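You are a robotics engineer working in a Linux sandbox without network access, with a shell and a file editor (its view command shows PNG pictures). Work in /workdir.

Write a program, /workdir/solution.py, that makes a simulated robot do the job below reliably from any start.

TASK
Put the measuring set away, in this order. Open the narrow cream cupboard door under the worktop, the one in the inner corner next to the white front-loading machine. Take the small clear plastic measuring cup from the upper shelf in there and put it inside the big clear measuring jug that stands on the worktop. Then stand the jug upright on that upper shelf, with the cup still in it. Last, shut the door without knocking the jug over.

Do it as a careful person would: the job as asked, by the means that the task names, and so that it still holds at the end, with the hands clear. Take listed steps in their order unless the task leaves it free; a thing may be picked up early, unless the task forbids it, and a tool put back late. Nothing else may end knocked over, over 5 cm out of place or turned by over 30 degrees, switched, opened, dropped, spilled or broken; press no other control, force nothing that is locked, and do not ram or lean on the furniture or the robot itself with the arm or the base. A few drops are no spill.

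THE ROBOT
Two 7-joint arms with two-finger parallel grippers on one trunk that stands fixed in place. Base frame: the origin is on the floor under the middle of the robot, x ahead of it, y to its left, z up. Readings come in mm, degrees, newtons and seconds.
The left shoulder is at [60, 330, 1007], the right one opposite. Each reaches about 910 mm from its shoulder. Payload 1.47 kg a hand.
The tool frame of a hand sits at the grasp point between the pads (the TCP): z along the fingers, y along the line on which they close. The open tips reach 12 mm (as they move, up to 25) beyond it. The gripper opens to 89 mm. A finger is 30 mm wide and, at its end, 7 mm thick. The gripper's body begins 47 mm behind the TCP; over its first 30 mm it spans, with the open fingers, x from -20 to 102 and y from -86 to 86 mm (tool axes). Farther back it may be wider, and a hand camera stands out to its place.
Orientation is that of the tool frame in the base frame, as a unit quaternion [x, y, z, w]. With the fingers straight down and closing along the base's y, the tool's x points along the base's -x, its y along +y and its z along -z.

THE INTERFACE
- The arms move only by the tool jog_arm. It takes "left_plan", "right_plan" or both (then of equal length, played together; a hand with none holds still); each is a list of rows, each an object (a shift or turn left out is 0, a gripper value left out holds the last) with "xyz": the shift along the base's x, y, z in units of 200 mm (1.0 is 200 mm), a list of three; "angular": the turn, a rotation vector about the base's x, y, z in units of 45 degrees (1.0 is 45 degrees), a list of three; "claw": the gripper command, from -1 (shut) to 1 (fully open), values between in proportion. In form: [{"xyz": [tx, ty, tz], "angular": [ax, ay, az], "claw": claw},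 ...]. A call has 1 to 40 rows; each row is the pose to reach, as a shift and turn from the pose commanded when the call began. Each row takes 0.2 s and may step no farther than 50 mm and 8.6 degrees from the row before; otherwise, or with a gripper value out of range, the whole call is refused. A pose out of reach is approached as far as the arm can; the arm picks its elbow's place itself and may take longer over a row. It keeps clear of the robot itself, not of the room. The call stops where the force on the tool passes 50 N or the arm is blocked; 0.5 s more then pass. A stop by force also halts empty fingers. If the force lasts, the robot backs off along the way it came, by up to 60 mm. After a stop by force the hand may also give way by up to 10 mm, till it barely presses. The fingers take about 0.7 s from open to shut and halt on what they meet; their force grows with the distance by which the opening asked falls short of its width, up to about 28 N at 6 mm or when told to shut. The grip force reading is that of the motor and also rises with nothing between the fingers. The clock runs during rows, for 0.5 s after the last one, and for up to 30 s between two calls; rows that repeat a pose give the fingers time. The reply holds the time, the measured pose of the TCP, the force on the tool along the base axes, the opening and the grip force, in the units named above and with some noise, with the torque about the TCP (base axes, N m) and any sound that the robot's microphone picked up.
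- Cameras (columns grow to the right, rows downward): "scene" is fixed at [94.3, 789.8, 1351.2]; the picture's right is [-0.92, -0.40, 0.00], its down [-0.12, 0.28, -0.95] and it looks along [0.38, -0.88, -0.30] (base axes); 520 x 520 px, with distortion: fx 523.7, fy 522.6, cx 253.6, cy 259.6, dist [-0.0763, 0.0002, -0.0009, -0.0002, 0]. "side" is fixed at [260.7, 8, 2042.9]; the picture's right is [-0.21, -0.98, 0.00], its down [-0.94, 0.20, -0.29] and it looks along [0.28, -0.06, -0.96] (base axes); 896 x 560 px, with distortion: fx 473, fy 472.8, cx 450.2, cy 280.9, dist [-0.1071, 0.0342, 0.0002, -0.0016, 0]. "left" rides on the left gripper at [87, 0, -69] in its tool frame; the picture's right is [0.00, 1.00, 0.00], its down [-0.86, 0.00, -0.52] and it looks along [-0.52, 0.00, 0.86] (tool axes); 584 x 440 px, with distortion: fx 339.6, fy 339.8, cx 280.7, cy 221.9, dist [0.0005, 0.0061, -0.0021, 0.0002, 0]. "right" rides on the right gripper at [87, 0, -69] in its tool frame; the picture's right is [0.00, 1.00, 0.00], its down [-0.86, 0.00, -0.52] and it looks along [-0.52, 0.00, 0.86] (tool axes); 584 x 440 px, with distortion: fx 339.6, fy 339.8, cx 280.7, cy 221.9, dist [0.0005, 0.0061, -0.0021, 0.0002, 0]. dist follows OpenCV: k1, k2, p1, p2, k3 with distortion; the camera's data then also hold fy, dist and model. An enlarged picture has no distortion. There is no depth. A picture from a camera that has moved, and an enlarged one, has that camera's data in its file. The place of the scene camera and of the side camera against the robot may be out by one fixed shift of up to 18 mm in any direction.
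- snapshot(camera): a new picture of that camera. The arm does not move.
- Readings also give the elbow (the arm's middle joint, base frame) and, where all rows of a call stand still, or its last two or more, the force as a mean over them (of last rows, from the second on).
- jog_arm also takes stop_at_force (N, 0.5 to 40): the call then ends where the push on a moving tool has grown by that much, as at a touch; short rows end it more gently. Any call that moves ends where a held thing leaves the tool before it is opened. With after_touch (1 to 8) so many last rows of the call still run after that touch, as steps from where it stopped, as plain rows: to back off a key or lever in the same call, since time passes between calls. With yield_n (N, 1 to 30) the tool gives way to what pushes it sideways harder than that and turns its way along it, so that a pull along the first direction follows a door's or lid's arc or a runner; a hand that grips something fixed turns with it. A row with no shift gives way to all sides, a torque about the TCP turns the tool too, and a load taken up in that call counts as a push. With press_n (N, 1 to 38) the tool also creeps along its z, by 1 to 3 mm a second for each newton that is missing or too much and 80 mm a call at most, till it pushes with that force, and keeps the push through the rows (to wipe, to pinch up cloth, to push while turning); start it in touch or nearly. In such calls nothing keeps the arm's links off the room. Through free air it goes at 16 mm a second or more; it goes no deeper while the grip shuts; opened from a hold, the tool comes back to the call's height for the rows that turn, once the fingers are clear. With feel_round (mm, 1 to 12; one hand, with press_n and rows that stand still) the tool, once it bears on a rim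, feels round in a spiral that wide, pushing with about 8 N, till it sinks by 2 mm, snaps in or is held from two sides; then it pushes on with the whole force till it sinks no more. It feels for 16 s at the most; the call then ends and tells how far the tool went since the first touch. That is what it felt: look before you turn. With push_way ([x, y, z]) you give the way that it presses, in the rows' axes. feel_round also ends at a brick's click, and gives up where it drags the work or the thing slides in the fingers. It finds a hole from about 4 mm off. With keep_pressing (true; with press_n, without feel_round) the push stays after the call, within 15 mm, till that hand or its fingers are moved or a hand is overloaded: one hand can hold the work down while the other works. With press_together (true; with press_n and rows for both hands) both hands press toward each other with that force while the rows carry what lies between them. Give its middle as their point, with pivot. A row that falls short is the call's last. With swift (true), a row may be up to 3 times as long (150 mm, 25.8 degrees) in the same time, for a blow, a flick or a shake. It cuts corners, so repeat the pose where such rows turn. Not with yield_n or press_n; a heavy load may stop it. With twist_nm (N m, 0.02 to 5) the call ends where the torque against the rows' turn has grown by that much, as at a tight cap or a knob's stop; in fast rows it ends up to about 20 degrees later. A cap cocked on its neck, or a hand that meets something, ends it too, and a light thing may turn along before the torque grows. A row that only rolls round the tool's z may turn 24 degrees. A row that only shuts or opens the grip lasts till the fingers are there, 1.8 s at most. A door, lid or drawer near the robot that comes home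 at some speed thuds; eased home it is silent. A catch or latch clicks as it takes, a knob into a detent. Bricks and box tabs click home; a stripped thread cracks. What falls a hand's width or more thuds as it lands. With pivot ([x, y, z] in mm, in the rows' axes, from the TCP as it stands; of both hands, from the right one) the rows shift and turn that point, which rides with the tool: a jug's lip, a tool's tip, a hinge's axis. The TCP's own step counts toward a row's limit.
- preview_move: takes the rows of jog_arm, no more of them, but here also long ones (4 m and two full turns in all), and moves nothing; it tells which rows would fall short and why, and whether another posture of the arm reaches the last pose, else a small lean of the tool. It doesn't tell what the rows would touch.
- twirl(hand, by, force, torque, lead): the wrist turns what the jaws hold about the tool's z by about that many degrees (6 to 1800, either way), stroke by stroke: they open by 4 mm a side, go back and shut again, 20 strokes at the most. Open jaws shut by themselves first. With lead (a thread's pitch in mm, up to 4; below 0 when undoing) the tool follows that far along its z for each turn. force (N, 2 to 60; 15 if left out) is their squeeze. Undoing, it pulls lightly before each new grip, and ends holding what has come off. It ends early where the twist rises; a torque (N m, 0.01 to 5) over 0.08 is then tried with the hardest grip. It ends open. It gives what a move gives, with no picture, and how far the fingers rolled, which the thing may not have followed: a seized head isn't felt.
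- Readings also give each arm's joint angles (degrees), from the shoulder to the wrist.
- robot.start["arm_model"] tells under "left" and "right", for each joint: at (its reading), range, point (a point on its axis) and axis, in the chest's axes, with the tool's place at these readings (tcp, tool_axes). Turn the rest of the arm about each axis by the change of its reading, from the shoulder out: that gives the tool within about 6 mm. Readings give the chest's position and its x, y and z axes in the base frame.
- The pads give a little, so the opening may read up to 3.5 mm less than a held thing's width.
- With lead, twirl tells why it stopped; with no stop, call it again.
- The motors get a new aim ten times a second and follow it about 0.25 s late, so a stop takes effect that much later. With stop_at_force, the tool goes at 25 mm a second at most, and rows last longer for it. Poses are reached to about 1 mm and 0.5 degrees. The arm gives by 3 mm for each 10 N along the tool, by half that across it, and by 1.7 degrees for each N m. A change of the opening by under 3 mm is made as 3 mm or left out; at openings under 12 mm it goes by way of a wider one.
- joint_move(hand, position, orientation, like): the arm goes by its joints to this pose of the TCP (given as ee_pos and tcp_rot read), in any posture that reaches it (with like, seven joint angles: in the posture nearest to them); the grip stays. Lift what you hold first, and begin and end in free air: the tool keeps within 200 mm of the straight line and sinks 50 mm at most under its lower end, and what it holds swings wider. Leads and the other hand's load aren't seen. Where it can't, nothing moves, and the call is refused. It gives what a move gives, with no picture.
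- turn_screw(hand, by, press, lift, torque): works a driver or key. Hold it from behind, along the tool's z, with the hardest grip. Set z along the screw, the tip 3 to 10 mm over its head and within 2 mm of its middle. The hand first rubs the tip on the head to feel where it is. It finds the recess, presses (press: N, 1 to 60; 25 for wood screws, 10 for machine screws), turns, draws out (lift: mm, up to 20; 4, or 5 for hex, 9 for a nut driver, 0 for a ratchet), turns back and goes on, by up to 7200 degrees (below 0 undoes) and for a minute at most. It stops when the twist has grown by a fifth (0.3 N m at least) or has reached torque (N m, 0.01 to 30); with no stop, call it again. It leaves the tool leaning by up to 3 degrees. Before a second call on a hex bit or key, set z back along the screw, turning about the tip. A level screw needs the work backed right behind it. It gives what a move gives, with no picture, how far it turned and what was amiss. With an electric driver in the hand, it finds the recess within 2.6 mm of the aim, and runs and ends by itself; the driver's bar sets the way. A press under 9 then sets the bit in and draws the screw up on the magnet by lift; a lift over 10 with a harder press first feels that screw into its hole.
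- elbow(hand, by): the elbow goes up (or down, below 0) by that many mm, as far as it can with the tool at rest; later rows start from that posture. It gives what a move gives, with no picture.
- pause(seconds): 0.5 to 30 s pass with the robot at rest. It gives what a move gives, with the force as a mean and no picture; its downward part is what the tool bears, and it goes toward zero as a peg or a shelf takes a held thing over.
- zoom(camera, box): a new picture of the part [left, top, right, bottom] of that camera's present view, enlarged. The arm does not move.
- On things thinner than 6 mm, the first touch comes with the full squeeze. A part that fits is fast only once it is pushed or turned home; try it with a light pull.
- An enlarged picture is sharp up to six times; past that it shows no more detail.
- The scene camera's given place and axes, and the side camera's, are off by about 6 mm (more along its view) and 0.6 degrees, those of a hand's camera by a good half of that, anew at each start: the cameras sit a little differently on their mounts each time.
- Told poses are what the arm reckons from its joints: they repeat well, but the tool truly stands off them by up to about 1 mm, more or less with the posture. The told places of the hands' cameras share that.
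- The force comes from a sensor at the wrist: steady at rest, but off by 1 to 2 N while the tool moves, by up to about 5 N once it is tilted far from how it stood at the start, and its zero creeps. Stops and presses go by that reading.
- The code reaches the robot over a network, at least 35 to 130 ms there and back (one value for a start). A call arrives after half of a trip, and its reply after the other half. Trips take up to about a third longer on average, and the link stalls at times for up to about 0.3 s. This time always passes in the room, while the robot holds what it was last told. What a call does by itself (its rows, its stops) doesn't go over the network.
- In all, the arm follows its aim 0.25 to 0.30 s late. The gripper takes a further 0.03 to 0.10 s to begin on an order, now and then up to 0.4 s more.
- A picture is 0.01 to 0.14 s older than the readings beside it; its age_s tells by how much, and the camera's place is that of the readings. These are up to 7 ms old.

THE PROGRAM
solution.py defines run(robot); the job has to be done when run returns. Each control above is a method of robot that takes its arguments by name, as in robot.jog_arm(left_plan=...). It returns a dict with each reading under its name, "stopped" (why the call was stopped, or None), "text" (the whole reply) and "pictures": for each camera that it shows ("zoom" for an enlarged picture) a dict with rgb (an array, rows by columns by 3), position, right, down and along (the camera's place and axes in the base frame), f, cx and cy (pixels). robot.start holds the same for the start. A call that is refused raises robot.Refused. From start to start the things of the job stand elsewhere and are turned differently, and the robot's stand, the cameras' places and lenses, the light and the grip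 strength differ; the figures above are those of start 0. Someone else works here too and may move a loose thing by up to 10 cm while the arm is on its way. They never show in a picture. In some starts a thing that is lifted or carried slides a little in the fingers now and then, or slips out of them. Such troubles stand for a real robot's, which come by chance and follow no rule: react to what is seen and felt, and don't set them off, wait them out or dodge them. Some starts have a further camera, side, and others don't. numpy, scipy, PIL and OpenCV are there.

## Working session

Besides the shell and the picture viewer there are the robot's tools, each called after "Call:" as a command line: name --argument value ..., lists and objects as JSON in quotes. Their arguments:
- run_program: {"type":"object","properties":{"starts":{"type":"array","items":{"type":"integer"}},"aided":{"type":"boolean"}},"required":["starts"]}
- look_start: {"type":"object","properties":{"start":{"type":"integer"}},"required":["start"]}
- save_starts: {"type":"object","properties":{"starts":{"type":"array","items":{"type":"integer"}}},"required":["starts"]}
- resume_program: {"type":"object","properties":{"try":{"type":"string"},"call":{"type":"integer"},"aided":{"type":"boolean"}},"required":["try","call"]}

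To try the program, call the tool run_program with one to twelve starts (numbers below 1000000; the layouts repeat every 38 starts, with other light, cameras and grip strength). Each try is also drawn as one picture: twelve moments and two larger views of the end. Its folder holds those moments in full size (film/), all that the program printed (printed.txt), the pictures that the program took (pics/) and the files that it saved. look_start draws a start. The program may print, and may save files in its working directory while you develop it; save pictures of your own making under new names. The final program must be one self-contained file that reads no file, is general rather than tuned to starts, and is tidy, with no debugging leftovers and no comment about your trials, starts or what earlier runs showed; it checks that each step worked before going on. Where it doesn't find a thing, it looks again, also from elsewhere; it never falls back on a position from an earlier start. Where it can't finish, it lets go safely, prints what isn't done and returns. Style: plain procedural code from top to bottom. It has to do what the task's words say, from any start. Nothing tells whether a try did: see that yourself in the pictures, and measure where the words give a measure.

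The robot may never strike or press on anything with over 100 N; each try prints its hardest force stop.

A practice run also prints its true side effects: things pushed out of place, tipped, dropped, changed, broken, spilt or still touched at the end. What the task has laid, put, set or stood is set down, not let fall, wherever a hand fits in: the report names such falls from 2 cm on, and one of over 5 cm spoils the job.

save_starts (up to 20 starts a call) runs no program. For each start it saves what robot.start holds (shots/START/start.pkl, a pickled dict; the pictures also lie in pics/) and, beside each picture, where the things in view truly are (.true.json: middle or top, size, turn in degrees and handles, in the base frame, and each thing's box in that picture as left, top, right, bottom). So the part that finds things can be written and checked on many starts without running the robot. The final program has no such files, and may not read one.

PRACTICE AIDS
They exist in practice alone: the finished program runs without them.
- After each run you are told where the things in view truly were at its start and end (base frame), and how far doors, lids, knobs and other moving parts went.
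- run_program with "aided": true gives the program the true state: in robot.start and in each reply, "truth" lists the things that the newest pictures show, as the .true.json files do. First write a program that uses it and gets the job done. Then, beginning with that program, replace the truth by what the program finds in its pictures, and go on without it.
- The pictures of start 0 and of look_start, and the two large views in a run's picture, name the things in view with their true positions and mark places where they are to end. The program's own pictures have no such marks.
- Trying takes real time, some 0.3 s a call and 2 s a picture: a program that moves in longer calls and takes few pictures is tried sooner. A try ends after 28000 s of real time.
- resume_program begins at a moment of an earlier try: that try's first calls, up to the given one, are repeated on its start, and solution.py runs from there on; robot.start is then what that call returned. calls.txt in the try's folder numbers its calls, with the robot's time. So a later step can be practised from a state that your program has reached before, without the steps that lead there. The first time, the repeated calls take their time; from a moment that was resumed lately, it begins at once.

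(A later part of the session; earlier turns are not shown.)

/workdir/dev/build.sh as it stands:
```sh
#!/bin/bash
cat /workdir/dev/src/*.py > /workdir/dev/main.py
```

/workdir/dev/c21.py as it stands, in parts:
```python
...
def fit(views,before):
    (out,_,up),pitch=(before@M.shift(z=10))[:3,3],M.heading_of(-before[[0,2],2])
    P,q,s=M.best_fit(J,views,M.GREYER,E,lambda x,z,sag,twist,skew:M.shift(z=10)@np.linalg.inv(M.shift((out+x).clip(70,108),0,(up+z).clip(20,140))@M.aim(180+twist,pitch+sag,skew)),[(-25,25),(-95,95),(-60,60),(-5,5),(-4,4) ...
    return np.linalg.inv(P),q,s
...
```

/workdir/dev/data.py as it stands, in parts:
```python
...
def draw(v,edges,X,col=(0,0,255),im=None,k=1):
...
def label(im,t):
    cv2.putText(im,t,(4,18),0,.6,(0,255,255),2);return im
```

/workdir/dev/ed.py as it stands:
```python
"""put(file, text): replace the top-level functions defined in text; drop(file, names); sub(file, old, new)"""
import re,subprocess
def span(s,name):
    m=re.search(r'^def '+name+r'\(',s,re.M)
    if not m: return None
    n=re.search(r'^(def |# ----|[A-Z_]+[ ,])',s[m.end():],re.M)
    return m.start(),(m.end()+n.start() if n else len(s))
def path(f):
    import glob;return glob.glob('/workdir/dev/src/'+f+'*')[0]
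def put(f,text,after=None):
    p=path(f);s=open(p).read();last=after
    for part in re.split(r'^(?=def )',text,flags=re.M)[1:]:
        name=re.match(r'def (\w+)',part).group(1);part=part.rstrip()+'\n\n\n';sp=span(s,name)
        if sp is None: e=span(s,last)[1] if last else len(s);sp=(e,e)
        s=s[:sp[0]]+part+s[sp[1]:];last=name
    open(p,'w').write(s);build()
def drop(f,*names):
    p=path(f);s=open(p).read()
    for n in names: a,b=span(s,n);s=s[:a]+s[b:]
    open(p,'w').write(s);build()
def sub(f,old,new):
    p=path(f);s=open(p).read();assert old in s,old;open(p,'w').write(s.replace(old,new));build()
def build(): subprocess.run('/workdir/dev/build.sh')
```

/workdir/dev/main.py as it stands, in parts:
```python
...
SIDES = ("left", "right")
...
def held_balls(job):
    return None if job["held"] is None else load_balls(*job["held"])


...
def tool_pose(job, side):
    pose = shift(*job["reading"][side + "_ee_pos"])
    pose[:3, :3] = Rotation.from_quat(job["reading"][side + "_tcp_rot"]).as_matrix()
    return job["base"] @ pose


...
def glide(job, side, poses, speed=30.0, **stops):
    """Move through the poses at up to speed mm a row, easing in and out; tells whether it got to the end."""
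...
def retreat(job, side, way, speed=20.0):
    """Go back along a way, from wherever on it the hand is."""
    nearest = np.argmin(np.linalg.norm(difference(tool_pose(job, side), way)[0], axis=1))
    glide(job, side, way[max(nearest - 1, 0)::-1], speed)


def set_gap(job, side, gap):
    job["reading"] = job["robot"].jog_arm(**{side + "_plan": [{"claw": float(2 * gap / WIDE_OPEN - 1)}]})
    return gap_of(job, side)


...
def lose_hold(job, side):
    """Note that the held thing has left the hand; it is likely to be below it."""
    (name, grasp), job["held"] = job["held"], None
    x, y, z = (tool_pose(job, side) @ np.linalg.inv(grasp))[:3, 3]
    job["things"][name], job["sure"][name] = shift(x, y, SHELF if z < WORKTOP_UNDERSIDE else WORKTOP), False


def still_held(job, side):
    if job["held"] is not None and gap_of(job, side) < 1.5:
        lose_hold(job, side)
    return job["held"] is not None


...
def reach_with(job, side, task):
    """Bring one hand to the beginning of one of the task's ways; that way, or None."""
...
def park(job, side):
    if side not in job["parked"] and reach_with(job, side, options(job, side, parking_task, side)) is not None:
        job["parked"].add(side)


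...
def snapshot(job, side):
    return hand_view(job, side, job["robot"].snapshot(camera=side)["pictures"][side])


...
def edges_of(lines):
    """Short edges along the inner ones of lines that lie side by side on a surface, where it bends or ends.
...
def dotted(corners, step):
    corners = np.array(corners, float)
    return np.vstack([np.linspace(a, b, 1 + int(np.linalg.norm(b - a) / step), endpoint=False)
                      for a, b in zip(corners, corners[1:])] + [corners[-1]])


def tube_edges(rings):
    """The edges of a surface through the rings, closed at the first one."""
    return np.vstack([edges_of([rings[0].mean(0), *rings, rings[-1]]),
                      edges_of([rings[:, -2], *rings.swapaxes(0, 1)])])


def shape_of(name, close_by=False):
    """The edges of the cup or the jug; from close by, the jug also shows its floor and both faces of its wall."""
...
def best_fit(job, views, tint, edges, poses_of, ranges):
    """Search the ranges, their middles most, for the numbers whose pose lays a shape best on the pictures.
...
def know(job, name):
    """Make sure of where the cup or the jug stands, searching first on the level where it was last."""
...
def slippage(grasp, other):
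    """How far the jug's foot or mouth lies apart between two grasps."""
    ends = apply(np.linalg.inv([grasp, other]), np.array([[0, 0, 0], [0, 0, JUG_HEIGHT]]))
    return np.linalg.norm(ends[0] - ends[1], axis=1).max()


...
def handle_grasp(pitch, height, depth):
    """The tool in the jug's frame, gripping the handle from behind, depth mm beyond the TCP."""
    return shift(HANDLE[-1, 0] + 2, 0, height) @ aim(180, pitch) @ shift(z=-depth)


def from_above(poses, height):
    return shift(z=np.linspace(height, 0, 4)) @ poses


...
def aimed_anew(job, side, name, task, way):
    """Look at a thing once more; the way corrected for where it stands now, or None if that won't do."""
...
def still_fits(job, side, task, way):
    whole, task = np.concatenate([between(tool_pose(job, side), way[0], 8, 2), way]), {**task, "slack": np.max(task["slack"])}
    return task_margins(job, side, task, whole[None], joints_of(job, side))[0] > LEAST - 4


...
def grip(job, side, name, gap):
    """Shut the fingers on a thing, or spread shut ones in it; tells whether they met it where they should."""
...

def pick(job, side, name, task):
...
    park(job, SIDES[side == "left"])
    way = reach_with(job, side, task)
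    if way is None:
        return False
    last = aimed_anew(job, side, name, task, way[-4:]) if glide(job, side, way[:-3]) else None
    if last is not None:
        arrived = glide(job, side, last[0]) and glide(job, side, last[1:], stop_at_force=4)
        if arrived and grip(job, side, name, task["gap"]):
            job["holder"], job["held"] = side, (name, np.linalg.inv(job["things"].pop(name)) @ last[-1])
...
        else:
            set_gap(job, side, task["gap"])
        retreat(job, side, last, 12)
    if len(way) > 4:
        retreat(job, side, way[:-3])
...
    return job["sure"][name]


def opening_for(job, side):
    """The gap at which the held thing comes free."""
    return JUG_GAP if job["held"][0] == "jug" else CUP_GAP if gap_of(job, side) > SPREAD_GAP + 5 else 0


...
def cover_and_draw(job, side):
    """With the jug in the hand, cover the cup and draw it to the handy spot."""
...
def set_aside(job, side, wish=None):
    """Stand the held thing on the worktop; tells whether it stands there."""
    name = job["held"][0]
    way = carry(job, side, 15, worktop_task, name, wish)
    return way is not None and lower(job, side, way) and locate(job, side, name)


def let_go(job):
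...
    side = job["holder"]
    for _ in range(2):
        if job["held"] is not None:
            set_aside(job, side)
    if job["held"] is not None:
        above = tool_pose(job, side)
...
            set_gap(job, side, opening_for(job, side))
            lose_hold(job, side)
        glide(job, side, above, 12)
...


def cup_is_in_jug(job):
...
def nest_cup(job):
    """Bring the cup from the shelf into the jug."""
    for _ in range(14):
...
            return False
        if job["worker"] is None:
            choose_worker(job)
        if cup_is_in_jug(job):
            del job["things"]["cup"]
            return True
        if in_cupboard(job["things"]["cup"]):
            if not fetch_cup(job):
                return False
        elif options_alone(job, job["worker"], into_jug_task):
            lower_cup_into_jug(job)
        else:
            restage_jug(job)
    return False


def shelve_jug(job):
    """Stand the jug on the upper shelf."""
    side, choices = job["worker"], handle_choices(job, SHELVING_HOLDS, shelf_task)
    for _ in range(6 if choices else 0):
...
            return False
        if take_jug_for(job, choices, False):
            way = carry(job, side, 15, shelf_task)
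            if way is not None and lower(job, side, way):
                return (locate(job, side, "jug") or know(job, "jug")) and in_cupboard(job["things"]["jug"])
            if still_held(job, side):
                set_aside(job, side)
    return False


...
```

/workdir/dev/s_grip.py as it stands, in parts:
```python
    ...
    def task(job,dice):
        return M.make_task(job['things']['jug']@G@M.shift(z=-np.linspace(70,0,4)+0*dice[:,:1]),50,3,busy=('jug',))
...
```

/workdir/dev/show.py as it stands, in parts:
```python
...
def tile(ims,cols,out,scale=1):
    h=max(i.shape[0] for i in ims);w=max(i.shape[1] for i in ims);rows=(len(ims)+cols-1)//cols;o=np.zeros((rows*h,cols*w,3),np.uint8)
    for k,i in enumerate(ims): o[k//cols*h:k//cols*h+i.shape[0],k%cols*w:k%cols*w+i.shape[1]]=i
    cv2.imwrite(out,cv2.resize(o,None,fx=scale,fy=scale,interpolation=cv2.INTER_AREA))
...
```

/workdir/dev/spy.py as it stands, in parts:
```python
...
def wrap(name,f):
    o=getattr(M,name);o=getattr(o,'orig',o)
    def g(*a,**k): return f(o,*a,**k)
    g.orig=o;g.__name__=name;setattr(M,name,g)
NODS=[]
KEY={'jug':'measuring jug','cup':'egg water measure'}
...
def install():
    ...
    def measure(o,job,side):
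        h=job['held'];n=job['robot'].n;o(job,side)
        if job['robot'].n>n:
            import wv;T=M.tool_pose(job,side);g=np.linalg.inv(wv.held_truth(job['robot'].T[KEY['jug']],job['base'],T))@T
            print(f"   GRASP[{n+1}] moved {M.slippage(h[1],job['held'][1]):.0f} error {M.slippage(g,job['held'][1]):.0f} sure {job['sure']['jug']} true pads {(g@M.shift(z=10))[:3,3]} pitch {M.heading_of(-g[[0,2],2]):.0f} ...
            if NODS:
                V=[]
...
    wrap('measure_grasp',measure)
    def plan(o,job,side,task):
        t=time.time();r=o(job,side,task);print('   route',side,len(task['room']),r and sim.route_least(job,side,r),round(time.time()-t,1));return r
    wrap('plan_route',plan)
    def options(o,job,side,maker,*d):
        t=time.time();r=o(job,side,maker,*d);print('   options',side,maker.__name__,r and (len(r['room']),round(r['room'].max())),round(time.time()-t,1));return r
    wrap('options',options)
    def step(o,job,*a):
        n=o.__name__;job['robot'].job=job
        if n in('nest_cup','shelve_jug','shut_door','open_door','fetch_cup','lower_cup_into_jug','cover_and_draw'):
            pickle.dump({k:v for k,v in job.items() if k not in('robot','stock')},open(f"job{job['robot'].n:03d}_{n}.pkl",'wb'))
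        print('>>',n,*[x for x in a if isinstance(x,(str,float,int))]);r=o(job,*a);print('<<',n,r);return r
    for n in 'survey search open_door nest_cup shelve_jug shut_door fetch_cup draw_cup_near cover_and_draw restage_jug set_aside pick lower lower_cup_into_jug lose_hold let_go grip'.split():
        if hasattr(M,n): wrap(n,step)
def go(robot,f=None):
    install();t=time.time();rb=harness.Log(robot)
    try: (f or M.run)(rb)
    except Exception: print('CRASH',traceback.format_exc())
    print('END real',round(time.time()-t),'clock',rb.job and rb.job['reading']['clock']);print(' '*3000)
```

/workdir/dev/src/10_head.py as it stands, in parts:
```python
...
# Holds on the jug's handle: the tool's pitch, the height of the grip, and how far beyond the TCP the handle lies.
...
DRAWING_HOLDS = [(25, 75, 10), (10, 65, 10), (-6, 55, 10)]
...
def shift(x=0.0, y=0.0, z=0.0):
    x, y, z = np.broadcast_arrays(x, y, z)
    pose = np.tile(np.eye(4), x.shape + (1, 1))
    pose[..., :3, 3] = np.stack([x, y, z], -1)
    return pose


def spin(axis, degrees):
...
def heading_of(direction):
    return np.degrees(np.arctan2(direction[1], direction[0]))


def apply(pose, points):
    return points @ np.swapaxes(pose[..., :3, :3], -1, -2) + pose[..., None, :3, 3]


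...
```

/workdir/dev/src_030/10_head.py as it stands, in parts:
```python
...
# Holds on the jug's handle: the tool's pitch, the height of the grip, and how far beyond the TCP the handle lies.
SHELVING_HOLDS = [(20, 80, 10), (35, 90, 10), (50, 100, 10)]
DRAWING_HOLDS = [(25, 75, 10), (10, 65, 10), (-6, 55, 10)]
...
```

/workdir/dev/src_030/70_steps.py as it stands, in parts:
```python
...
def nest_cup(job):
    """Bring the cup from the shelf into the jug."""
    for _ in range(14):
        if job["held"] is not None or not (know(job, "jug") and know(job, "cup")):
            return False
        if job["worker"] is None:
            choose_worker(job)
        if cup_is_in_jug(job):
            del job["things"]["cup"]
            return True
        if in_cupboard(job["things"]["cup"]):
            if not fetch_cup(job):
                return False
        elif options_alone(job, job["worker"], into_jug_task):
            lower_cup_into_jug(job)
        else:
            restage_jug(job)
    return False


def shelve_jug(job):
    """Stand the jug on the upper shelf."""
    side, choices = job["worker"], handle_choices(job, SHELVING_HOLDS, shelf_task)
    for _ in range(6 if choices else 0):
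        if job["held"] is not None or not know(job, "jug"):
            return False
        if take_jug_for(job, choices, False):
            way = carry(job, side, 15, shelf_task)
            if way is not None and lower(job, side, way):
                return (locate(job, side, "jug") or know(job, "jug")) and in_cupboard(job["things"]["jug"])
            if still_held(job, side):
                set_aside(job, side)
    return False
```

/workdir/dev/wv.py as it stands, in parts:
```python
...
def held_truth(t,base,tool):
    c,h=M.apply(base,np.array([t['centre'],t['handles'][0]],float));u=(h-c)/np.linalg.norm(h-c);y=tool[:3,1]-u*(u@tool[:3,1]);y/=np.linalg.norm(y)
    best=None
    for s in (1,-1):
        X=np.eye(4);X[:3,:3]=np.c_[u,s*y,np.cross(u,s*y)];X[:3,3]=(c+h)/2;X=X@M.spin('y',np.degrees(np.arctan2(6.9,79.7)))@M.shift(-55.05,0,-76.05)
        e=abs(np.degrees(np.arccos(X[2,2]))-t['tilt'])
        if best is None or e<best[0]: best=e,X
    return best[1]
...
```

```bash
cd /workdir/dev; cp -r src src_030; cat > e1.py <<'E'
from ed import *
sub('10','SHELVING_HOLDS = [(20, 80, 10), (35, 90, 10), (50, 100, 10)]','SHELVING_HOLDS = [(20, 58, 10), (35, 64, 10), (50, 80, 10)]')
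put('70','''
def pick(job, side, name, task):
    """Grip a thing and lift it, the jug straight up where there is room; tells whether it is in the hand."""
    park(job, SIDES[side == "left"])
    way = reach_with(job, side, task)
    if way is None:
        return False
    last = aimed_anew(job, side, name, task, way[-4:]) if glide(job, side, way[:-3]) else None
    if last is not None:
        arrived = glide(job, side, last[0]) and glide(job, side, last[1:], stop_at_force=4)
        if arrived and grip(job, side, name, task["gap"]):
            job["holder"], job["held"] = side, (name, np.linalg.inv(job["things"].pop(name)) @ last[-1])
            if name == "jug" and still_fits(job, side, task, from_above(last[-1], 90)[::-1]):
                last = from_above(last[-1], 90)
        else:
            set_gap(job, side, task["gap"])
        retreat(job, side, last, 12)
    if len(way) > 4:
        retreat(job, side, way[:-3])
    job["sure"][name] = still_held(job, side)
    return job["sure"][name]
''')
drop('80','let_go')
put('70','''
def let_go(job):
    """Stand on the worktop whatever a hand still holds, or at least lay it there; tells whether both hands are free."""
    side = job["holder"]
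    for _ in range(2):
        if job["held"] is not None:
            set_aside(job, side)
    if job["held"] is not None:
        above = tool_pose(job, side)
        over_furniture = apply(above, held_balls(job)[:, :3])[:, 0].mean() > 20
        if over_furniture and not glide(job, side, shift(z=-200) @ above, 5, stop_at_force=7):
            set_gap(job, side, opening_for(job, side))
            lose_hold(job, side)
        glide(job, side, above, 12)
    return job["held"] is None
''',after='set_aside')
sub('70','''if job["held"] is not None or not (know(job, "jug") and know(job, "cup")):''','''if not (let_go(job) and know(job, "jug") and know(job, "cup")):''')
sub('70','''if job["held"] is not None or not know(job, "jug"):''','''if not (let_go(job) and know(job, "jug")):''')
E
python3 e1.py; python3 - <<'E'
s=open('/workdir/dev/spy.py').read()
s=s.replace("""    wrap('measure_grasp',measure)""","""            if NODS:
                V=[]
                for a,b in NODS:
                    if a or b: M.glide(job,side,T@M.spin('x',a)@M.spin('y',b))
                    v=M.snapshot(job,side);U=M.tool_pose(job,side)
                    V.append({**v,'pose':np.linalg.inv(U)@v['pose'],'g':np.linalg.inv(wv.held_truth(job['robot'].T[KEY['jug']],job['base'],U))@U,'n':n,'tool':U,'before':h[1]})
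                M.glide(job,side,T);pickle.dump(V,open(f'nod{n:03d}.pkl','wb'))
                if M.slippage(g,job['held'][1])>12: job['held']='jug',g;print('   (grasp set from truth)')
                job['sure']['jug']=True
    wrap('measure_grasp',measure)""").replace("KEY={","NODS=[]\nKEY={")
open('/workdir/dev/spy.py','w').write(s)
E
cat > ../solution.py <<'E'
import sys;sys.path.insert(0,'/workdir/dev')
import spy
spy.NODS=[(0,0),(2.2,0.6),(0.6,2.2),(-1.6,-1.6)]
def run(robot): spy.go(robot)
E
```

```text
(no output)
```

Call:
run_program --starts '[108,74]' --aided true

```text
start 108: the program ran to its end; ended at 759 s after 455 calls; force stops 0; side effects: none; picture: runs/031_start108/film.png
truly, at the start (base frame, mm): corner cupboard door middle [604.0, -120.0, 530.0], turned to 0.0 degrees (shut 0.0, open 72.0); measuring jug middle [624.0, -352.0, 1008.0], turned 96.0 degrees
truly, at the end (base frame, mm): corner cupboard door middle [604.0, -120.0, 530.0], turned to -0.0 degrees (shut 0.0, open 72.0); egg water measure middle [742.0, -281.0, 575.0], turned -69.0 degrees; measuring jug middle [711.0, -251.0, 605.0], turned 129.0 degrees
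truly, parts that move: corner cupboard door turns from 0 (shut) to 72 (open) degrees: 0 at the start, 0 to 69.7 on the way, -0 at the end; tumble dryer programme dial turns from 0 (shut) to 300 (open) degrees: -0 at the start, -0 to -0 on the way, -0 at the end; tumble dryer power button slides from 0 (shut) to 2 (open) mm: -0 at the start, -0 to -0 on the way, -0 at the end; tumble dryer start button slides from 0 (shut) to 2 (open) mm: -0 at the start, -0 to -0 on the way, -0 at the end; tumble dryer door turns from 0 (shut) to 100 (open) degrees: 0 at the start, 0 to 0 on the way, 0 at the end; dishwasher door turns from 0 (shut) to 88 (open) degrees: -0 at the start, -0 to -0 on the way, -0 at the end

start 74: the program ran to its end; ended at 641 s after 370 calls; force stops 0; side effects: none; picture: runs/031_start74/film.png
truly, at the start (base frame, mm): corner cupboard door middle [675.0, -120.0, 530.0], turned to 0.0 degrees (shut 0.0, open 72.0); measuring jug middle [746.0, -149.0, 1008.0], turned -110.0 degrees
truly, at the end (base frame, mm): corner cupboard door middle [675.0, -120.0, 530.0], turned to -0.0 degrees (shut 0.0, open 72.0); egg water measure middle [800.0, -256.0, 575.0], turned 24.0 degrees; measuring jug middle [786.0, -247.0, 605.0], turned 156.0 degrees
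truly, parts that move: corner cupboard door turns from 0 (shut) to 72 (open) degrees: 0 at the start, 0 to 70.4 on the way, -0 at the end; tumble dryer start button slides from 0 (shut) to 2 (open) mm: -0 at the start, -0 to -0 on the way, -0 at the end; tumble dryer power button slides from 0 (shut) to 2 (open) mm: -0 at the start, -0 to -0 on the way, -0 at the end; tumble dryer programme dial turns from 0 (shut) to 300 (open) degrees: -0 at the start, -0 to -0 on the way, -0 at the end; washing machine start button slides from 0 (shut) to 2 (open) mm: -0 at the start, -0 to -0 on the way, -0 at the end; tumble dryer door turns from 0 (shut) to 100 (open) degrees: 0 at the start, 0 to 0 on the way, 0 at the end; dishwasher door turns from 0 (shut) to 88 (open) degrees: -0 at the start, -0 to -0 on the way, -0 at the end
```

```bash
cd /workdir/dev; python3 digest.py 031; cat > c23.py <<'E'
from c21 import *
import glob,cv2
N=[(f.split('/')[-2][9:]+'/'+f[-7:-4],pickle.load(open(f,'rb'))) for f in sorted(glob.glob('/workdir/runs/03*/nod*.pkl'))]
em=M.edge_maps
def slopes_of(rgb,tint):
    logs=np.log(cv2.GaussianBlur(rgb.astype(np.float32),(0,0),1.1)+10)
    ch=logs@np.array([tint,M.GREYER,(0.2,0.3,0.2)],np.float32).T
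    return cv2.Sobel(ch,-1,1,0)+1j*cv2.Sobel(ch,-1,0,1)
def maps(view,tint):
    if 'all' not in view: return em(view,tint)
    S=np.array([slopes_of(r,tint) for r in view['all']]);mode=view['mode']
    if mode.startswith('med'): s=np.median(S.real,0)+1j*np.median(S.imag,0)
    if mode.startswith('min'): s=np.take_along_axis(S,np.abs(S).argmin(0)[None],0)[0]
    if mode.startswith('coh'):
        m=S.mean(0);v=cv2.GaussianBlur((np.abs(S-m)**2).mean(0),(0,0),1.0)
        s=m/np.sqrt(1+v/(2.5*np.median(np.abs(S),(0,1,2)))**2)
    if mode.startswith('sat'):
        S=S/(2.5*np.median(np.abs(S),(0,1,2))+1e-3);s=(S/(1+np.abs(S)/2)).mean(0)
    else: s=s/(2.5*np.median(np.abs(s),(0,1))+1e-3)
    rising,lie=s[...,0],(s[...,1:]**2).sum(-1)
    rising,lie=(p/(1+cv2.dilate(np.abs(p),np.ones((5,5)))) for p in (rising,lie))
    m=np.dstack([rising.real,rising.imag,lie.real,lie.imag,view['unhidden']])*view['unhidden'][...,None]
    return [cv2.GaussianBlur(m.astype(np.float32),(0,0),b) for b in M.BLURS]
M.edge_maps=maps
if __name__=='__main__':
  for mode in sys.argv[2:]:
    R=[];rng=np.random.default_rng(1);bad=[];k=int(mode[-1])
    for name,V in N:
        g=V[0]['g'];b=g if sys.argv[1]=='near' else M.handle_grasp(rng.uniform(-10,35),rng.uniform(44,110),10)
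        f,q,s=fit(V[:k] if mode.startswith('sum') else [{**V[0],'all':[v['rgb'] for v in V[:k]],'mode':mode}],b);R.append([M.slippage(f,g),q,s])
        if R[-1][0]>10: bad.append(f'{name}:{R[-1][0]:.0f}/{q:.2f}')
    print(sys.argv[1],mode,len(R),'med',np.median(R,0),'90',np.percentile(R,90,0)[0].round(1),'minq',np.min(R,0)[1].round(2),' '.join(bad),flush=True)
E
(timeout 570 python3 c23.py far sum1 sum3 med3 > o1.txt & timeout 570 python3 c23.py far min3 coh3 coh4 sat3 > o2.txt; wait); cat o1.txt o2.txt
```

```text
031_start74 Sj OPEN LETGO Sc RJ pj a LETGO pj COV a LETGO Sc pc a LETGO NEST pc LETGO SHELF LETGO pj SHUT real 2072 clock 641.0
      [86]jug@936 e[13  1] dy3 q0.6 s0.63 tt0 | G[109]m13 e15 q0.51 | G[186]m0 e2 q0.32 UNSURE | [283]jug@936 e[-1  4] dy3 q0.53 s0.44 tt0
031_start108 Sj OPEN LETGO Sc pj COV a LETGO Sc pc a LETGO NEST pc LETGO SHELF LETGO pj SHUT real 2660 clock 758.6
      [27]cup@533 e[-2 12] dy0 q0.34 s1.00 tt0 | G[64]m0 e7 q0.34 UNSURE | G[74]m31 e35 q0.59 | G[165]m17 e7 q0.62 | G[197]m22 e4 q0.74 | G[228]m12 e10 q0.51 | G[238]m15 e6 q0.62 | G[345]m68 e2 q0.74 | G[388]m10 e2 q0.63
far sum1 45 med [3.86 0.54 0.66] 90 8.9 minq 0.31 108/073:16/0.48 108/217:15/0.46 74/108:11/0.51 74/185:19/0.31
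far sum3 45 med [3.54 0.52 0.67] 90 9.4 minq 0.31 108/073:17/0.42 74/185:21/0.35
far med3 45 med [4.28 0.58 0.67] 90 8.7 minq 0.41 74/185:20/0.42
far min3 45 med [3.41 0.55 0.68] 90 8.7 minq 0.36 108/073:21/0.48 74/185:11/0.38
far coh3 45 med [3.89 0.6  0.67] 90 9.4 minq 0.41 108/073:19/0.51 108/164:10/0.65 74/185:19/0.44
far coh4 45 med [3.93 0.61 0.68] 90 8.8 minq 0.39 108/073:18/0.51 74/185:21/0.41 74/284:10/0.64
far sat3 45 med [3.51 0.5  0.67] 90 7.8 minq 0.34 74/185:19/0.35
```

```bash
cd /workdir/dev; cat > c24.py <<'E'
from c23 import *
import data,show
ims=[]
for name,V in N:
    if name in sys.argv[1:]:
        g=V[0]['g'];v={**V[0],'all':[v['rgb'] for v in V[:3]],'mode':'med3'};f,q,s=fit([v],g)
        ims+=[V[0]['rgb'][...,::-1].copy(),data.label(data.draw(V[1],E,np.linalg.inv(g)),name+' true'),data.label(data.draw(V[2],E,np.linalg.inv(f)),f'fit {M.slippage(f,g):.0f} q{q:.2f}')]
show.tile(ims,3,'/workdir/dev/m1.png',.9)
E
python3 c24.py 108/073 74/185; grep GRASP ../runs/031_start108/printed.txt | sed 's/  */ /g' | head -24
```

```text
 GRASP[54] moved 1 error 4 sure True true pads [91.53 0.03 64.8 ] pitch 10
 GRASP[64] moved 0 error 7 sure False true pads [91.44 0.85 65.29] pitch 8
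 GRASP[74] moved 31 error 35 sure True true pads [91.29 0.86 66.25] pitch 8
 GRASP[84] moved 0 error 1 sure True true pads [91.51 0.29 65.52] pitch 8
 GRASP[94] moved 2 error 1 sure True true pads [90.58 0.77 65.24] pitch 7
 GRASP[106] moved 9 error 2 sure True true pads [91.47 0.53 64.57] pitch 12
 GRASP[118] moved 1 error 2 sure True true pads [91.35 -0.4 64.65] pitch 12
 GRASP[129] moved 9 error 2 sure True true pads [92.52 -0.49 64.43] pitch 16
 GRASP[140] moved 0 error 2 sure True true pads [92.2 0.39 64.53] pitch 17
 GRASP[154] moved 8 error 2 sure True true pads [92.43 0.05 63.91] pitch 20
 GRASP[165] moved 17 error 7 sure True true pads [92.32 -0.29 63.87] pitch 25
 GRASP[175] moved 5 error 1 sure True true pads [91.76 0.04 63.72] pitch 26
 GRASP[186] moved 5 error 5 sure True true pads [92.64 -0.48 62.78] pitch 25
 GRASP[197] moved 22 error 4 sure True true pads [93.75 -0.58 63.3 ] pitch 15
 GRASP[208] moved 0 error 3 sure True true pads [94.15 0.63 62.69] pitch 15
 GRASP[218] moved 0 error 3 sure True true pads [93.8 0.27 63.13] pitch 15
 GRASP[228] moved 12 error 10 sure True true pads [94.92 0.67 62.08] pitch 22
 GRASP[238] moved 15 error 6 sure True true pads [91.24 -0.07 62.98] pitch 25
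 GRASP[248] moved 6 error 7 sure True true pads [91.31 -0.6 63.58] pitch 25
 GRASP[345] moved 68 error 2 sure True true pads [ 75.34 -0.98 118.34] pitch 18
 GRASP[356] moved 1 error 1 sure True true pads [ 76.01 0.04 118.45] pitch 17
 GRASP[367] moved 1 error 1 sure True true pads [ 75.55 0.05 118.27] pitch 18
 GRASP[377] moved 1 error 3 sure True true pads [ 74.76 -0.11 118.12] pitch 18
 GRASP[388] moved 10 error 2 sure True true pads [ 74.9 0.43 118.81] pitch 13
```

View /workdir/dev/m1.png

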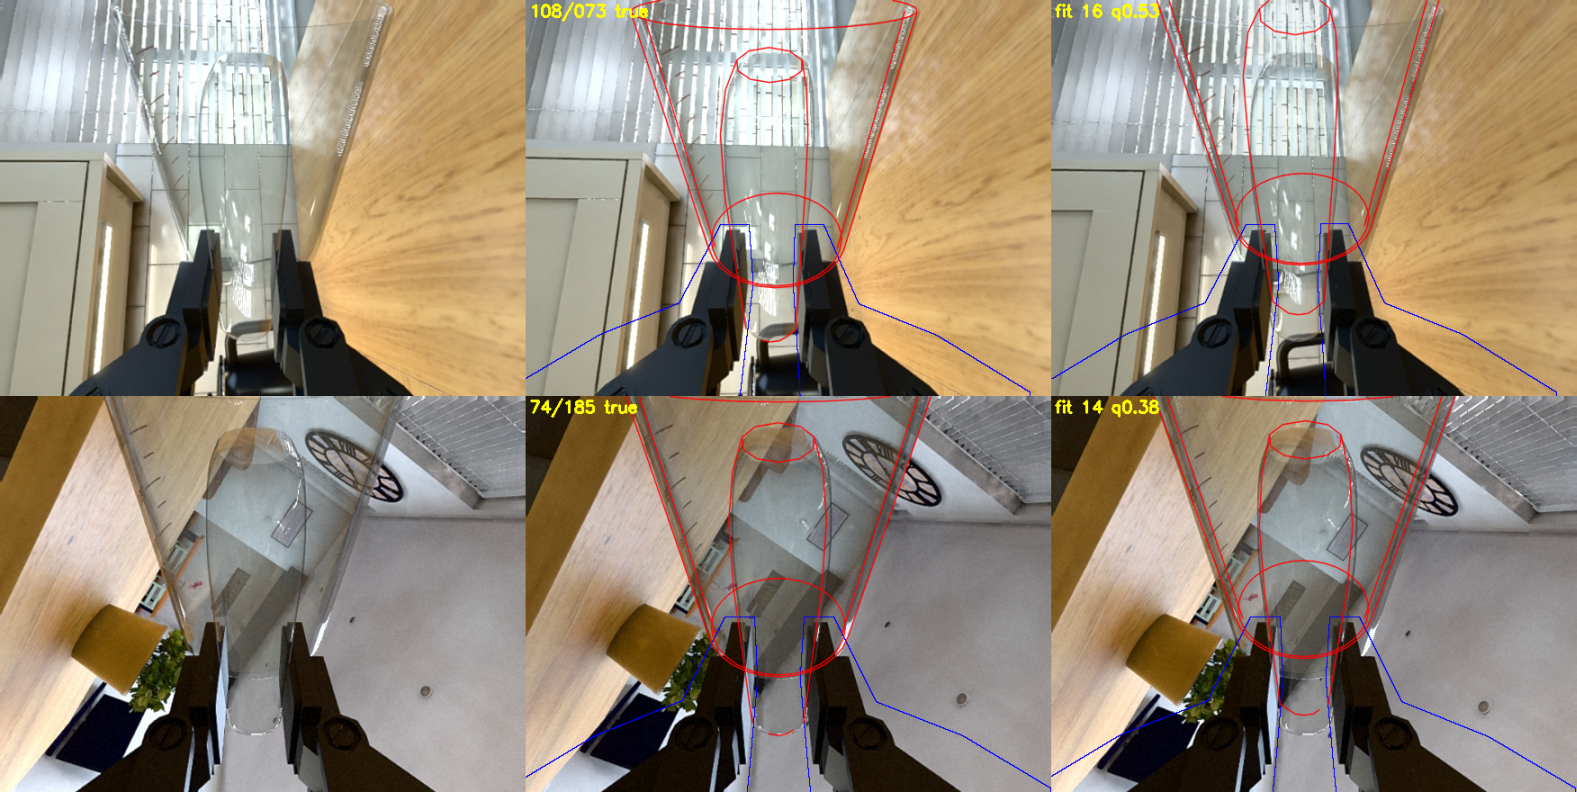

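```bash
cd /workdir/dev; cat > c25.py <<'E'
from c23 import *
S=[(w['run'][9:]+'/'+str(w['n']),w) for w in W if w['run'][:3]=='030']+[(n,V[0]) for n,V in N]
def fit6(views,before,E,side=2.5):
    (out,_,up),pitch=(before@M.shift(z=10))[:3,3],M.heading_of(-before[[0,2],2])
    P,q,s=M.best_fit(J,views,M.GREYER,E,lambda x,y,z,sag,twist,skew:M.shift(0,y,10)@np.linalg.inv(M.shift((out+x).clip(70,108),0,(up+z).clip(20,140))@M.aim(180+twist,pitch+sag,skew)),[(-25,25),(-side,side),(-95,95),(-60,60),(-5,5),(-4,4)])
    return np.linalg.inv(P),q,s
def shape(handle=1):
    E=M.shape_of('jug',True);h=E[(E[:,0,0]>63)]
    return np.vstack([E]+[h]*(handle-1))
if __name__=='__main__':
  for mode in sys.argv[2:]:
    R=[];rng=np.random.default_rng(1);bad=[];side,handle=map(float,mode.split(','));EE=shape(int(handle))
    for name,w in S:
        g=w['g'];b=g if sys.argv[1]=='near' else M.handle_grasp(rng.uniform(-10,35),rng.uniform(44,110),10)
        f,q,s=fit6([w],b,EE,side);R.append([M.slippage(f,g),q,s])
        if R[-1][0]>10: bad.append(f'{name}:{R[-1][0]:.0f}/{q:.2f}')
    print(sys.argv[1],mode,len(R),'med',np.median(R,0),'90',np.percentile(R,90,0)[0].round(1),'minq',np.min(R,0)[1].round(2),len(bad),' '.join(bad),flush=True)
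E
(timeout 575 python3 c25.py near 2.5,1 > o1.txt & timeout 575 python3 c25.py near 0,1 > o2.txt; wait); cat o1.txt o2.txt
```

```text
near 2.5,1 181 med [3.44 0.58 0.74] 90 8.7 minq 0.3 17 108/54:12/0.69 108/63:69/0.56 108/71:43/0.32 69/203:15/0.50 69/297:47/0.71 70/169:14/0.54 72/173:12/0.52 72/176:12/0.50 72/184:15/0.54 74/111:14/0.39 74/130:17/0.39 108/063:13/0.32 108/073:24/0.55 108/217:13/0.46 108/227:13/0.56 74/108:11/0.52 74/185:20/0.30
near 0,1 181 med [3.52 0.57 0.74] 90 10.5 minq 0.3 20 108/51:15/0.69 108/54:11/0.66 108/61:82/0.44 108/63:54/0.57 108/71:43/0.31 68/129:10/0.60 69/203:15/0.51 69/297:47/0.72 70/169:15/0.52 71/154:11/0.62 72/173:13/0.52 72/176:12/0.51 72/184:13/0.52 74/111:14/0.39 74/130:18/0.39 108/063:10/0.30 108/073:17/0.48 108/217:13/0.46 108/227:12/0.53 74/185:19/0.31
```

```bash
cd /workdir/dev; cat > c26.py <<'E'
from c25 import *
import data,show
ims=[]
for name,w in S:
    if name in sys.argv[1:]:
        g=w['g'];f,q,s=fit6([w],g,E)
        m=em(w,M.GREYER)[3];e=(np.hypot(m[...,2],m[...,3])*255).clip(0,255).astype(np.uint8)
        P,q0,s0=M.best_fit(J,[w],M.GREYER,E,lambda x,y,z,a,b,c:M.shift(x,y,z)@M.spin('y',a)@M.spin('x',b)@M.spin('z',c)@np.linalg.inv(g),[(-2,2)]*3+[(-2,2)]*3)
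        ims+=[np.dstack([e]*3),data.label(data.draw(w,E,P),name+f' true q{q0:.2f}'),data.label(data.draw(w,E,np.linalg.inv(f)),f'fit {M.slippage(f,g):.0f} q{q:.2f}')]
show.tile(ims,3,'/workdir/dev/m1.png',.85)
E
python3 c26.py 69/297 72/184 108/54
```

```text
(no output)
```

View /workdir/dev/m1.png

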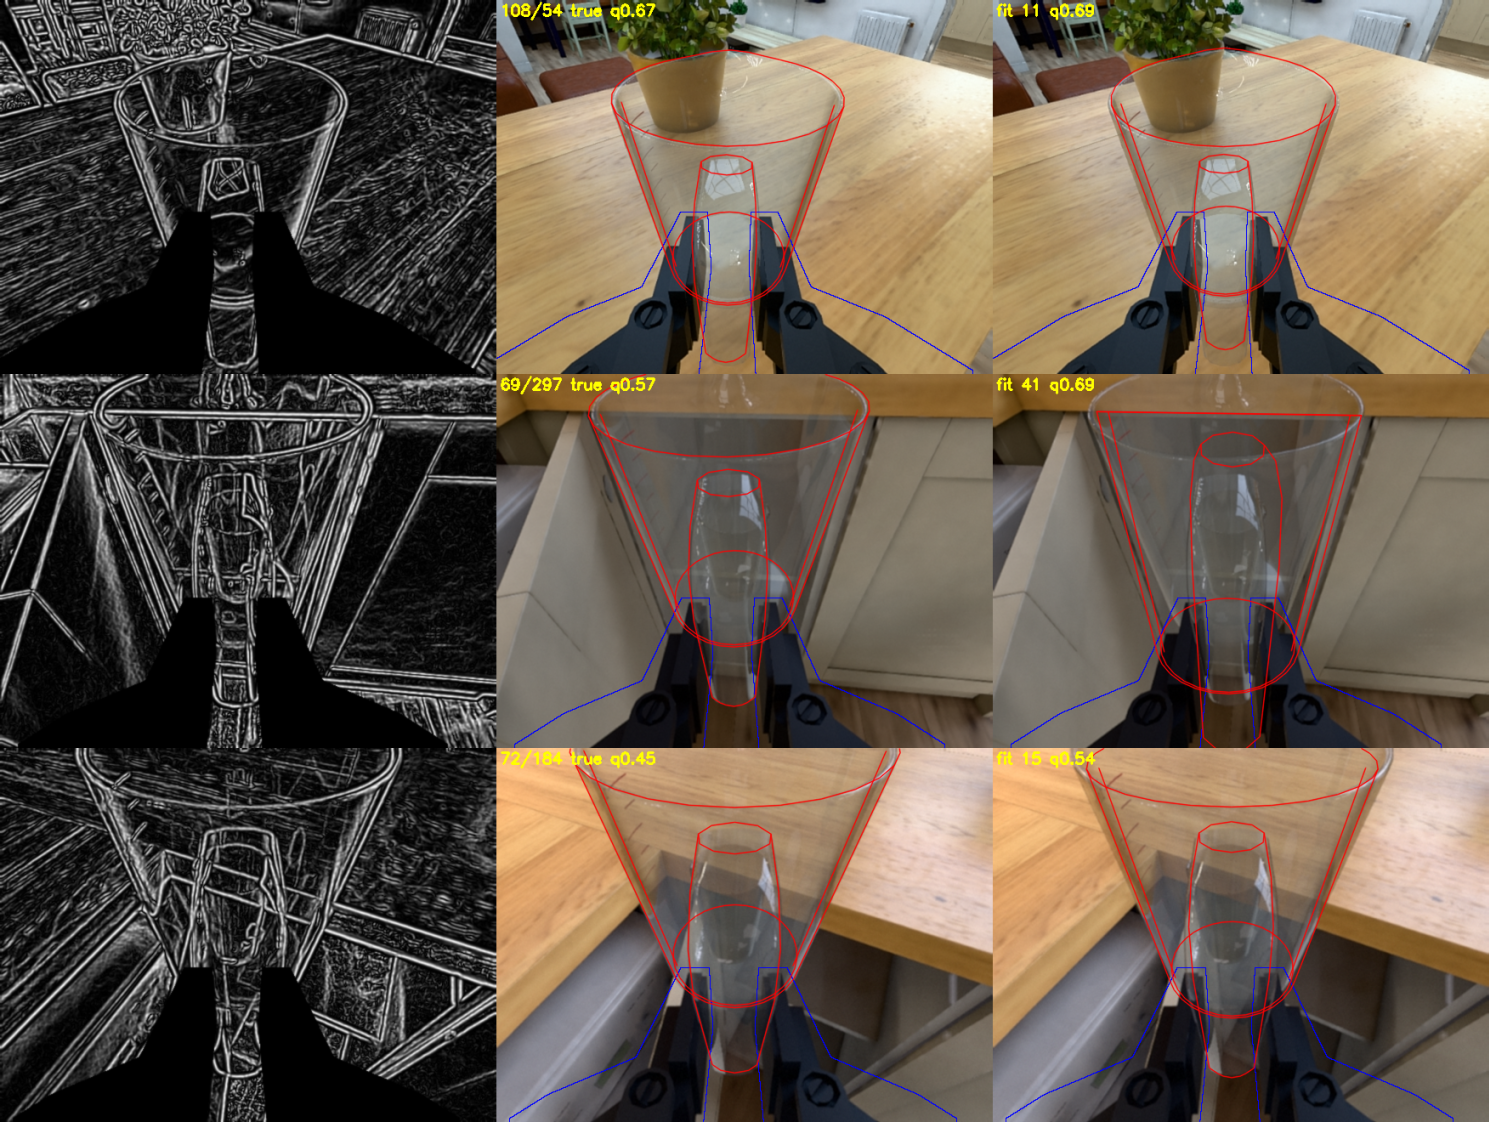

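```bash
cd /workdir/dev; cat > c27.py <<'E'
from c25 import *
def shape2(out=1,inn=-3.5,rim=None,handle=1):
    around=np.linspace(0,360,33);radii,heights=M.dotted(M.PROFILES['jug'],20).T[:,:,None]
    radii=radii+M.JUG_SPOUT*(heights/M.JUG_HEIGHT)**6*np.exp(-((around-180)/18)**2)
    ring=lambda more:(M.spin('z',around)@M.shift(radii+more,0,heights))[...,:3,3]
    outer,inner=ring(out),ring(inn)
    x,z,wide,thick=M.dotted(M.HANDLE[::-1],16).T[:,:,None];oval=np.linspace(0,2*np.pi,11)
    sec=M.shift(x,0,z)@M.spin('y',M.heading_of([np.gradient(z,axis=0),np.gradient(x,axis=0)]))
    H=M.tube_edges((sec@M.shift(thick*np.cos(oval),wide*np.sin(oval)))[...,:3,3])
    floor=(M.spin('z',around)@M.shift(47.5,0,M.JUG_FLOOR-1))[:,:3,3]
    e=[M.tube_edges(outer),M.edges_of([inner[:,-2],*inner.swapaxes(0,1)]),M.edges_of([floor.mean(0),floor,floor])]+[H]*int(handle)
    if rim: r=ring(rim)[-1];e.append(M.edges_of([outer[-1],r,r]))
    return np.vstack(e)
HARD='108/51 108/54 108/61 108/63 108/71 68/129 69/203 69/297 70/169 70/166 71/154 72/173 72/176 72/184 74/111 74/130 74/213 108/063 108/073 108/217 108/227 74/108 74/185'.split()
if __name__=='__main__':
  for mode in sys.argv[2:]:
    R=[];bad=[];EE=shape2(*map(float,mode.split(',')))
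    for i,(name,w) in enumerate(S):
        if sys.argv[1]=='hard' and name not in HARD and i%9: continue
        g=w['g'];f,q,s=fit6([w],g,EE);R.append([M.slippage(f,g),q,s])
        if R[-1][0]>10: bad.append(f'{name}:{R[-1][0]:.0f}/{q:.2f}')
    print(sys.argv[1],mode,len(R),'med',np.median(R,0),'90',np.percentile(R,90,0)[0].round(1),'minq',np.min(R,0)[1].round(2),len(bad),' '.join(bad),flush=True)
E
(timeout 575 python3 c27.py hard 1,-3.5,-2,1 1,-3.5,-2,2 0.5,-2.5,-2.5,2 > o1.txt & timeout 575 python3 c27.py hard 1,-3.5,0,2 1,-3.5,0,3 1,-2.5,-2,3 > o2.txt; wait); cat o1.txt o2.txt
```

```text
hard 1,-3.5,-2,1 42 med [4.   0.52 0.69] 90 19.1 minq 0.27 12 108/63:83/0.70 108/71:45/0.27 69/203:15/0.52 69/297:48/0.73 72/173:13/0.47 72/176:12/0.50 74/111:14/0.38 74/130:18/0.36 108/063:15/0.34 108/073:24/0.54 108/227:12/0.55 74/185:19/0.28
hard 1,-3.5,-2,2 42 med [4.33 0.53 0.68] 90 44.0 minq 0.29 15 108/61:83/0.56 108/63:70/0.57 108/71:83/0.41 69/203:14/0.50 69/297:48/0.65 70/169:13/0.53 72/173:13/0.49 72/184:13/0.54 74/111:14/0.37 74/130:17/0.36 108/063:45/0.47 108/073:33/0.61 108/217:14/0.46 108/227:12/0.55 74/185:19/0.29
hard 0.5,-2.5,-2.5,2 42 med [4.78 0.54 0.68] 90 41.0 minq 0.35 14 108/61:83/0.56 108/63:63/0.55 108/71:94/0.35 69/203:13/0.52 69/297:48/0.66 70/169:12/0.57 72/184:17/0.57 74/111:14/0.42 74/128:18/0.48 74/130:17/0.37 108/063:43/0.49 108/073:24/0.60 108/227:13/0.54 74/185:15/0.37
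hard 1,-3.5,0,2 42 med [4.9  0.55 0.73] 90 19.3 minq 0.31 16 108/51:14/0.64 108/54:13/0.64 108/61:86/0.58 108/63:62/0.56 108/71:58/0.33 68/129:11/0.64 69/203:15/0.54 70/169:13/0.54 72/173:12/0.52 72/184:15/0.59 74/111:14/0.40 74/130:17/0.38 108/073:35/0.62 108/217:14/0.48 108/227:12/0.52 74/185:20/0.31
hard 1,-3.5,0,3 42 med [7.24 0.55 0.7 ] 90 37.7 minq 0.34 17 108/61:88/0.56 108/63:73/0.61 108/71:95/0.42 68/129:11/0.66 69/203:14/0.50 70/169:13/0.57 72/173:12/0.54 72/184:15/0.61 73/105:30/0.67 74/111:14/0.40 74/128:16/0.49 74/130:11/0.41 74/213:46/0.66 108/063:38/0.48 108/073:34/0.69 108/217:11/0.50 74/185:15/0.34
hard 1,-2.5,-2,3 42 med [6.66 0.55 0.68] 90 45.5 minq 0.35 15 108/61:80/0.52 108/63:72/0.64 108/71:58/0.44 68/129:11/0.57 69/297:48/0.63 70/169:12/0.56 72/173:10/0.54 72/184:13/0.59 74/111:17/0.39 74/128:18/0.47 74/130:17/0.39 74/213:38/0.67 108/063:46/0.46 108/073:35/0.64 108/227:20/0.62
```

```bash
cd /workdir/dev; cat > s_nod.py <<'E'
import sys;sys.path.insert(0,'/workdir/dev')
import spy,harness,wv,pickle,glob,numpy as np,main as M
def run(robot):
    d='/workdir/runs/030_start108';job=pickle.load(open(sorted(glob.glob(d+'/job*cover_and_draw.pkl'))[0],'rb'))
    rb=harness.Log(robot);job['robot']=rb;rb.job=job;side='right';job['reading']=rb.pause(seconds=0.5)
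    T=M.tool_pose(job,side);V=[]
    for a,b in [(0,0),(2.2,0.6),(0.6,2.2),(-1.6,-1.6)]:
        if a or b: M.glide(job,side,T@M.spin('x',a)@M.spin('y',b))
        v=M.snapshot(job,side);U=M.tool_pose(job,side)
        V.append({**v,'pose':np.linalg.inv(U)@v['pose'],'g':np.linalg.inv(wv.held_truth(rb.T['measuring jug'],job['base'],U))@U,'tool':U})
    pickle.dump(V,open(f"nod{int(job['reading']['clock'])+700}.pkl",'wb'))
E
cp s_nod.py ../solution.py
```

```text
(no output)
```

Call:
resume_program --try "030_start108" --call 60 --aided true

```text
start 108: the program ran to its end; ended at 190 s after 8 calls; force stops 0; side effects: measuring jug tipped; measuring jug is still touched; picture: runs/032_start108/film.png
truly, at the start (base frame, mm): corner cupboard door middle [604.0, -120.0, 530.0], turned to 0.0 degrees (shut 0.0, open 72.0); measuring jug middle [624.0, -352.0, 1008.0], turned 96.0 degrees
truly, at the end (base frame, mm): corner cupboard door middle [560.0, 85.0, 530.0], turned to 69.7 degrees (shut 0.0, open 72.0); egg water measure middle [696.0, -416.0, 571.0], turned -15.0 degrees; measuring jug middle [665.0, 23.0, 1486.0], turned 174.0 degrees
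truly, parts that move: corner cupboard door turns from 0 (shut) to 72 (open) degrees: 0 at the start, 0 to 69.7 on the way, 69.7 at the end; tumble dryer start button slides from 0 (shut) to 2 (open) mm: -0 at the start, -0 to -0 on the way, -0 at the end; tumble dryer power button slides from 0 (shut) to 2 (open) mm: -0 at the start, -0 to -0 on the way, -0 at the end; tumble dryer programme dial turns from 0 (shut) to 300 (open) degrees: -0 at the start, -0 to -0 on the way, -0 at the end; dishwasher door turns from 0 (shut) to 88 (open) degrees: -0 at the start, -0 to -0 on the way, -0 at the end
  [1] pause {'seconds': 0.5}
  [2] snapshot {'camera': 'right'}
  [3] jog_arm {'right_plan': 2} t 187.5 p [ -98.53 -113.81 1502.  ] F [ 1.48  0.36 -2.2 ] gap 21.4  
  [4] snapshot {'camera': 'right'}
  [5] jog_arm {'right_plan': 2} t 188.7 p [ -99.81 -112.69 1502.3 ] F [ 1.13  0.57 -2.1 ] gap 21.4  
  [6] snapshot {'camera': 'right'}
  [7] jog_arm {'right_plan': 3} t 190.1 p [-100.15 -113.76 1503.  ] F [ 0.85  0.15 -1.9 ] gap 21.4  
  [8] snapshot {'camera': 'right'}
```

Call:
resume_program --try "030_start108" --call 62 --aided true

```text
start 108: the program ran to its end; ended at 209 s after 8 calls; force stops 0; side effects: measuring jug tipped; measuring jug is still touched; picture: runs/033_start108/film.png
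truly, at the start (base frame, mm): corner cupboard door middle [604.0, -120.0, 530.0], turned to 0.0 degrees (shut 0.0, open 72.0); measuring jug middle [624.0, -352.0, 1008.0], turned 96.0 degrees
truly, at the end (base frame, mm): corner cupboard door middle [560.0, 85.0, 530.0], turned to 69.7 degrees (shut 0.0, open 72.0); egg water measure middle [696.0, -416.0, 571.0], turned -15.0 degrees; measuring jug middle [581.0, 194.0, 1064.0], turned -166.0 degrees; tumble dryer programme dial middle [497.0, 244.0, 778.0], turned to -0.0 degrees (shut 0.0, open 300.0); tumble dryer start button middle [662.0, 90.0, 762.0], slid to -0.0 (shut 0.0, open 2.0)
truly, parts that move: corner cupboard door turns from 0 (shut) to 72 (open) degrees: 0 at the start, 0 to 69.7 on the way, 69.7 at the end; tumble dryer programme dial turns from 0 (shut) to 300 (open) degrees: -0 at the start, -0 to -0 on the way, -0 at the end; tumble dryer start button slides from 0 (shut) to 2 (open) mm: -0 at the start, -0 to -0 on the way, -0 at the end
  [1] pause {'seconds': 0.5}
  [2] snapshot {'camera': 'right'}
  [3] jog_arm {'right_plan': 2} t 206.7 p [-247.64  -66.52 1069.1 ] F [ 0.71  0.15 -1.7 ] gap 21.4  
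  [4] snapshot {'camera': 'right'}
  [5] jog_arm {'right_plan': 2} t 207.9 p [-247.64  -66.52 1067.  ] F [ 0.56  0.43 -1.8 ] gap 21.4  
  [6] snapshot {'camera': 'right'}
  [7] jog_arm {'right_plan': 3} t 209.2 p [-247.71  -67.16 1068.9 ] F [ 0.99  0.29 -1.7 ] gap 21.4  
  [8] snapshot {'camera': 'right'}
```

Call:
resume_program --try "030_start108" --call 70 --aided true

```text
start 108: the program ran to its end; ended at 232 s after 8 calls; force stops 0; side effects: measuring jug tipped; measuring jug is still touched; picture: runs/034_start108/film.png
truly, at the start (base frame, mm): corner cupboard door middle [604.0, -120.0, 530.0], turned to 0.0 degrees (shut 0.0, open 72.0); measuring jug middle [624.0, -352.0, 1008.0], turned 96.0 degrees
truly, at the end (base frame, mm): corner cupboard door middle [560.0, 85.0, 530.0], turned to 69.7 degrees (shut 0.0, open 72.0); egg water measure middle [696.0, -416.0, 571.0], turned -15.0 degrees; measuring jug middle [523.0, 79.0, 1134.0], turned 165.0 degrees; tumble dryer programme dial middle [497.0, 244.0, 778.0], turned to -0.0 degrees (shut 0.0, open 300.0); tumble dryer start button middle [662.0, 90.0, 762.0], slid to -0.0 (shut 0.0, open 2.0)
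truly, parts that move: corner cupboard door turns from 0 (shut) to 72 (open) degrees: 0 at the start, 0 to 69.7 on the way, 69.7 at the end; tumble dryer programme dial turns from 0 (shut) to 300 (open) degrees: -0 at the start, -0 to -0 on the way, -0 at the end; tumble dryer start button slides from 0 (shut) to 2 (open) mm: -0 at the start, -0 to -0 on the way, -0 at the end
  [1] pause {'seconds': 0.5}
  [2] snapshot {'camera': 'right'}
  [3] jog_arm {'right_plan': 2} t 229.3 p [-259.47 -153.01 1117.3 ] F [ 1.34  0.08 -2.6 ] gap 21.4  
  [4] snapshot {'camera': 'right'}
  [5] jog_arm {'right_plan': 2} t 230.5 p [-260.6  -153.59 1116.3 ] F [ 1.27  0.01 -2.9 ] gap 21.4  
  [6] snapshot {'camera': 'right'}
  [7] jog_arm {'right_plan': 3} t 232.0 p [-258.97 -153.65 1116.6 ] F [ 0.85 -0.14 -2.7 ] gap 21.4  
  [8] snapshot {'camera': 'right'}
```

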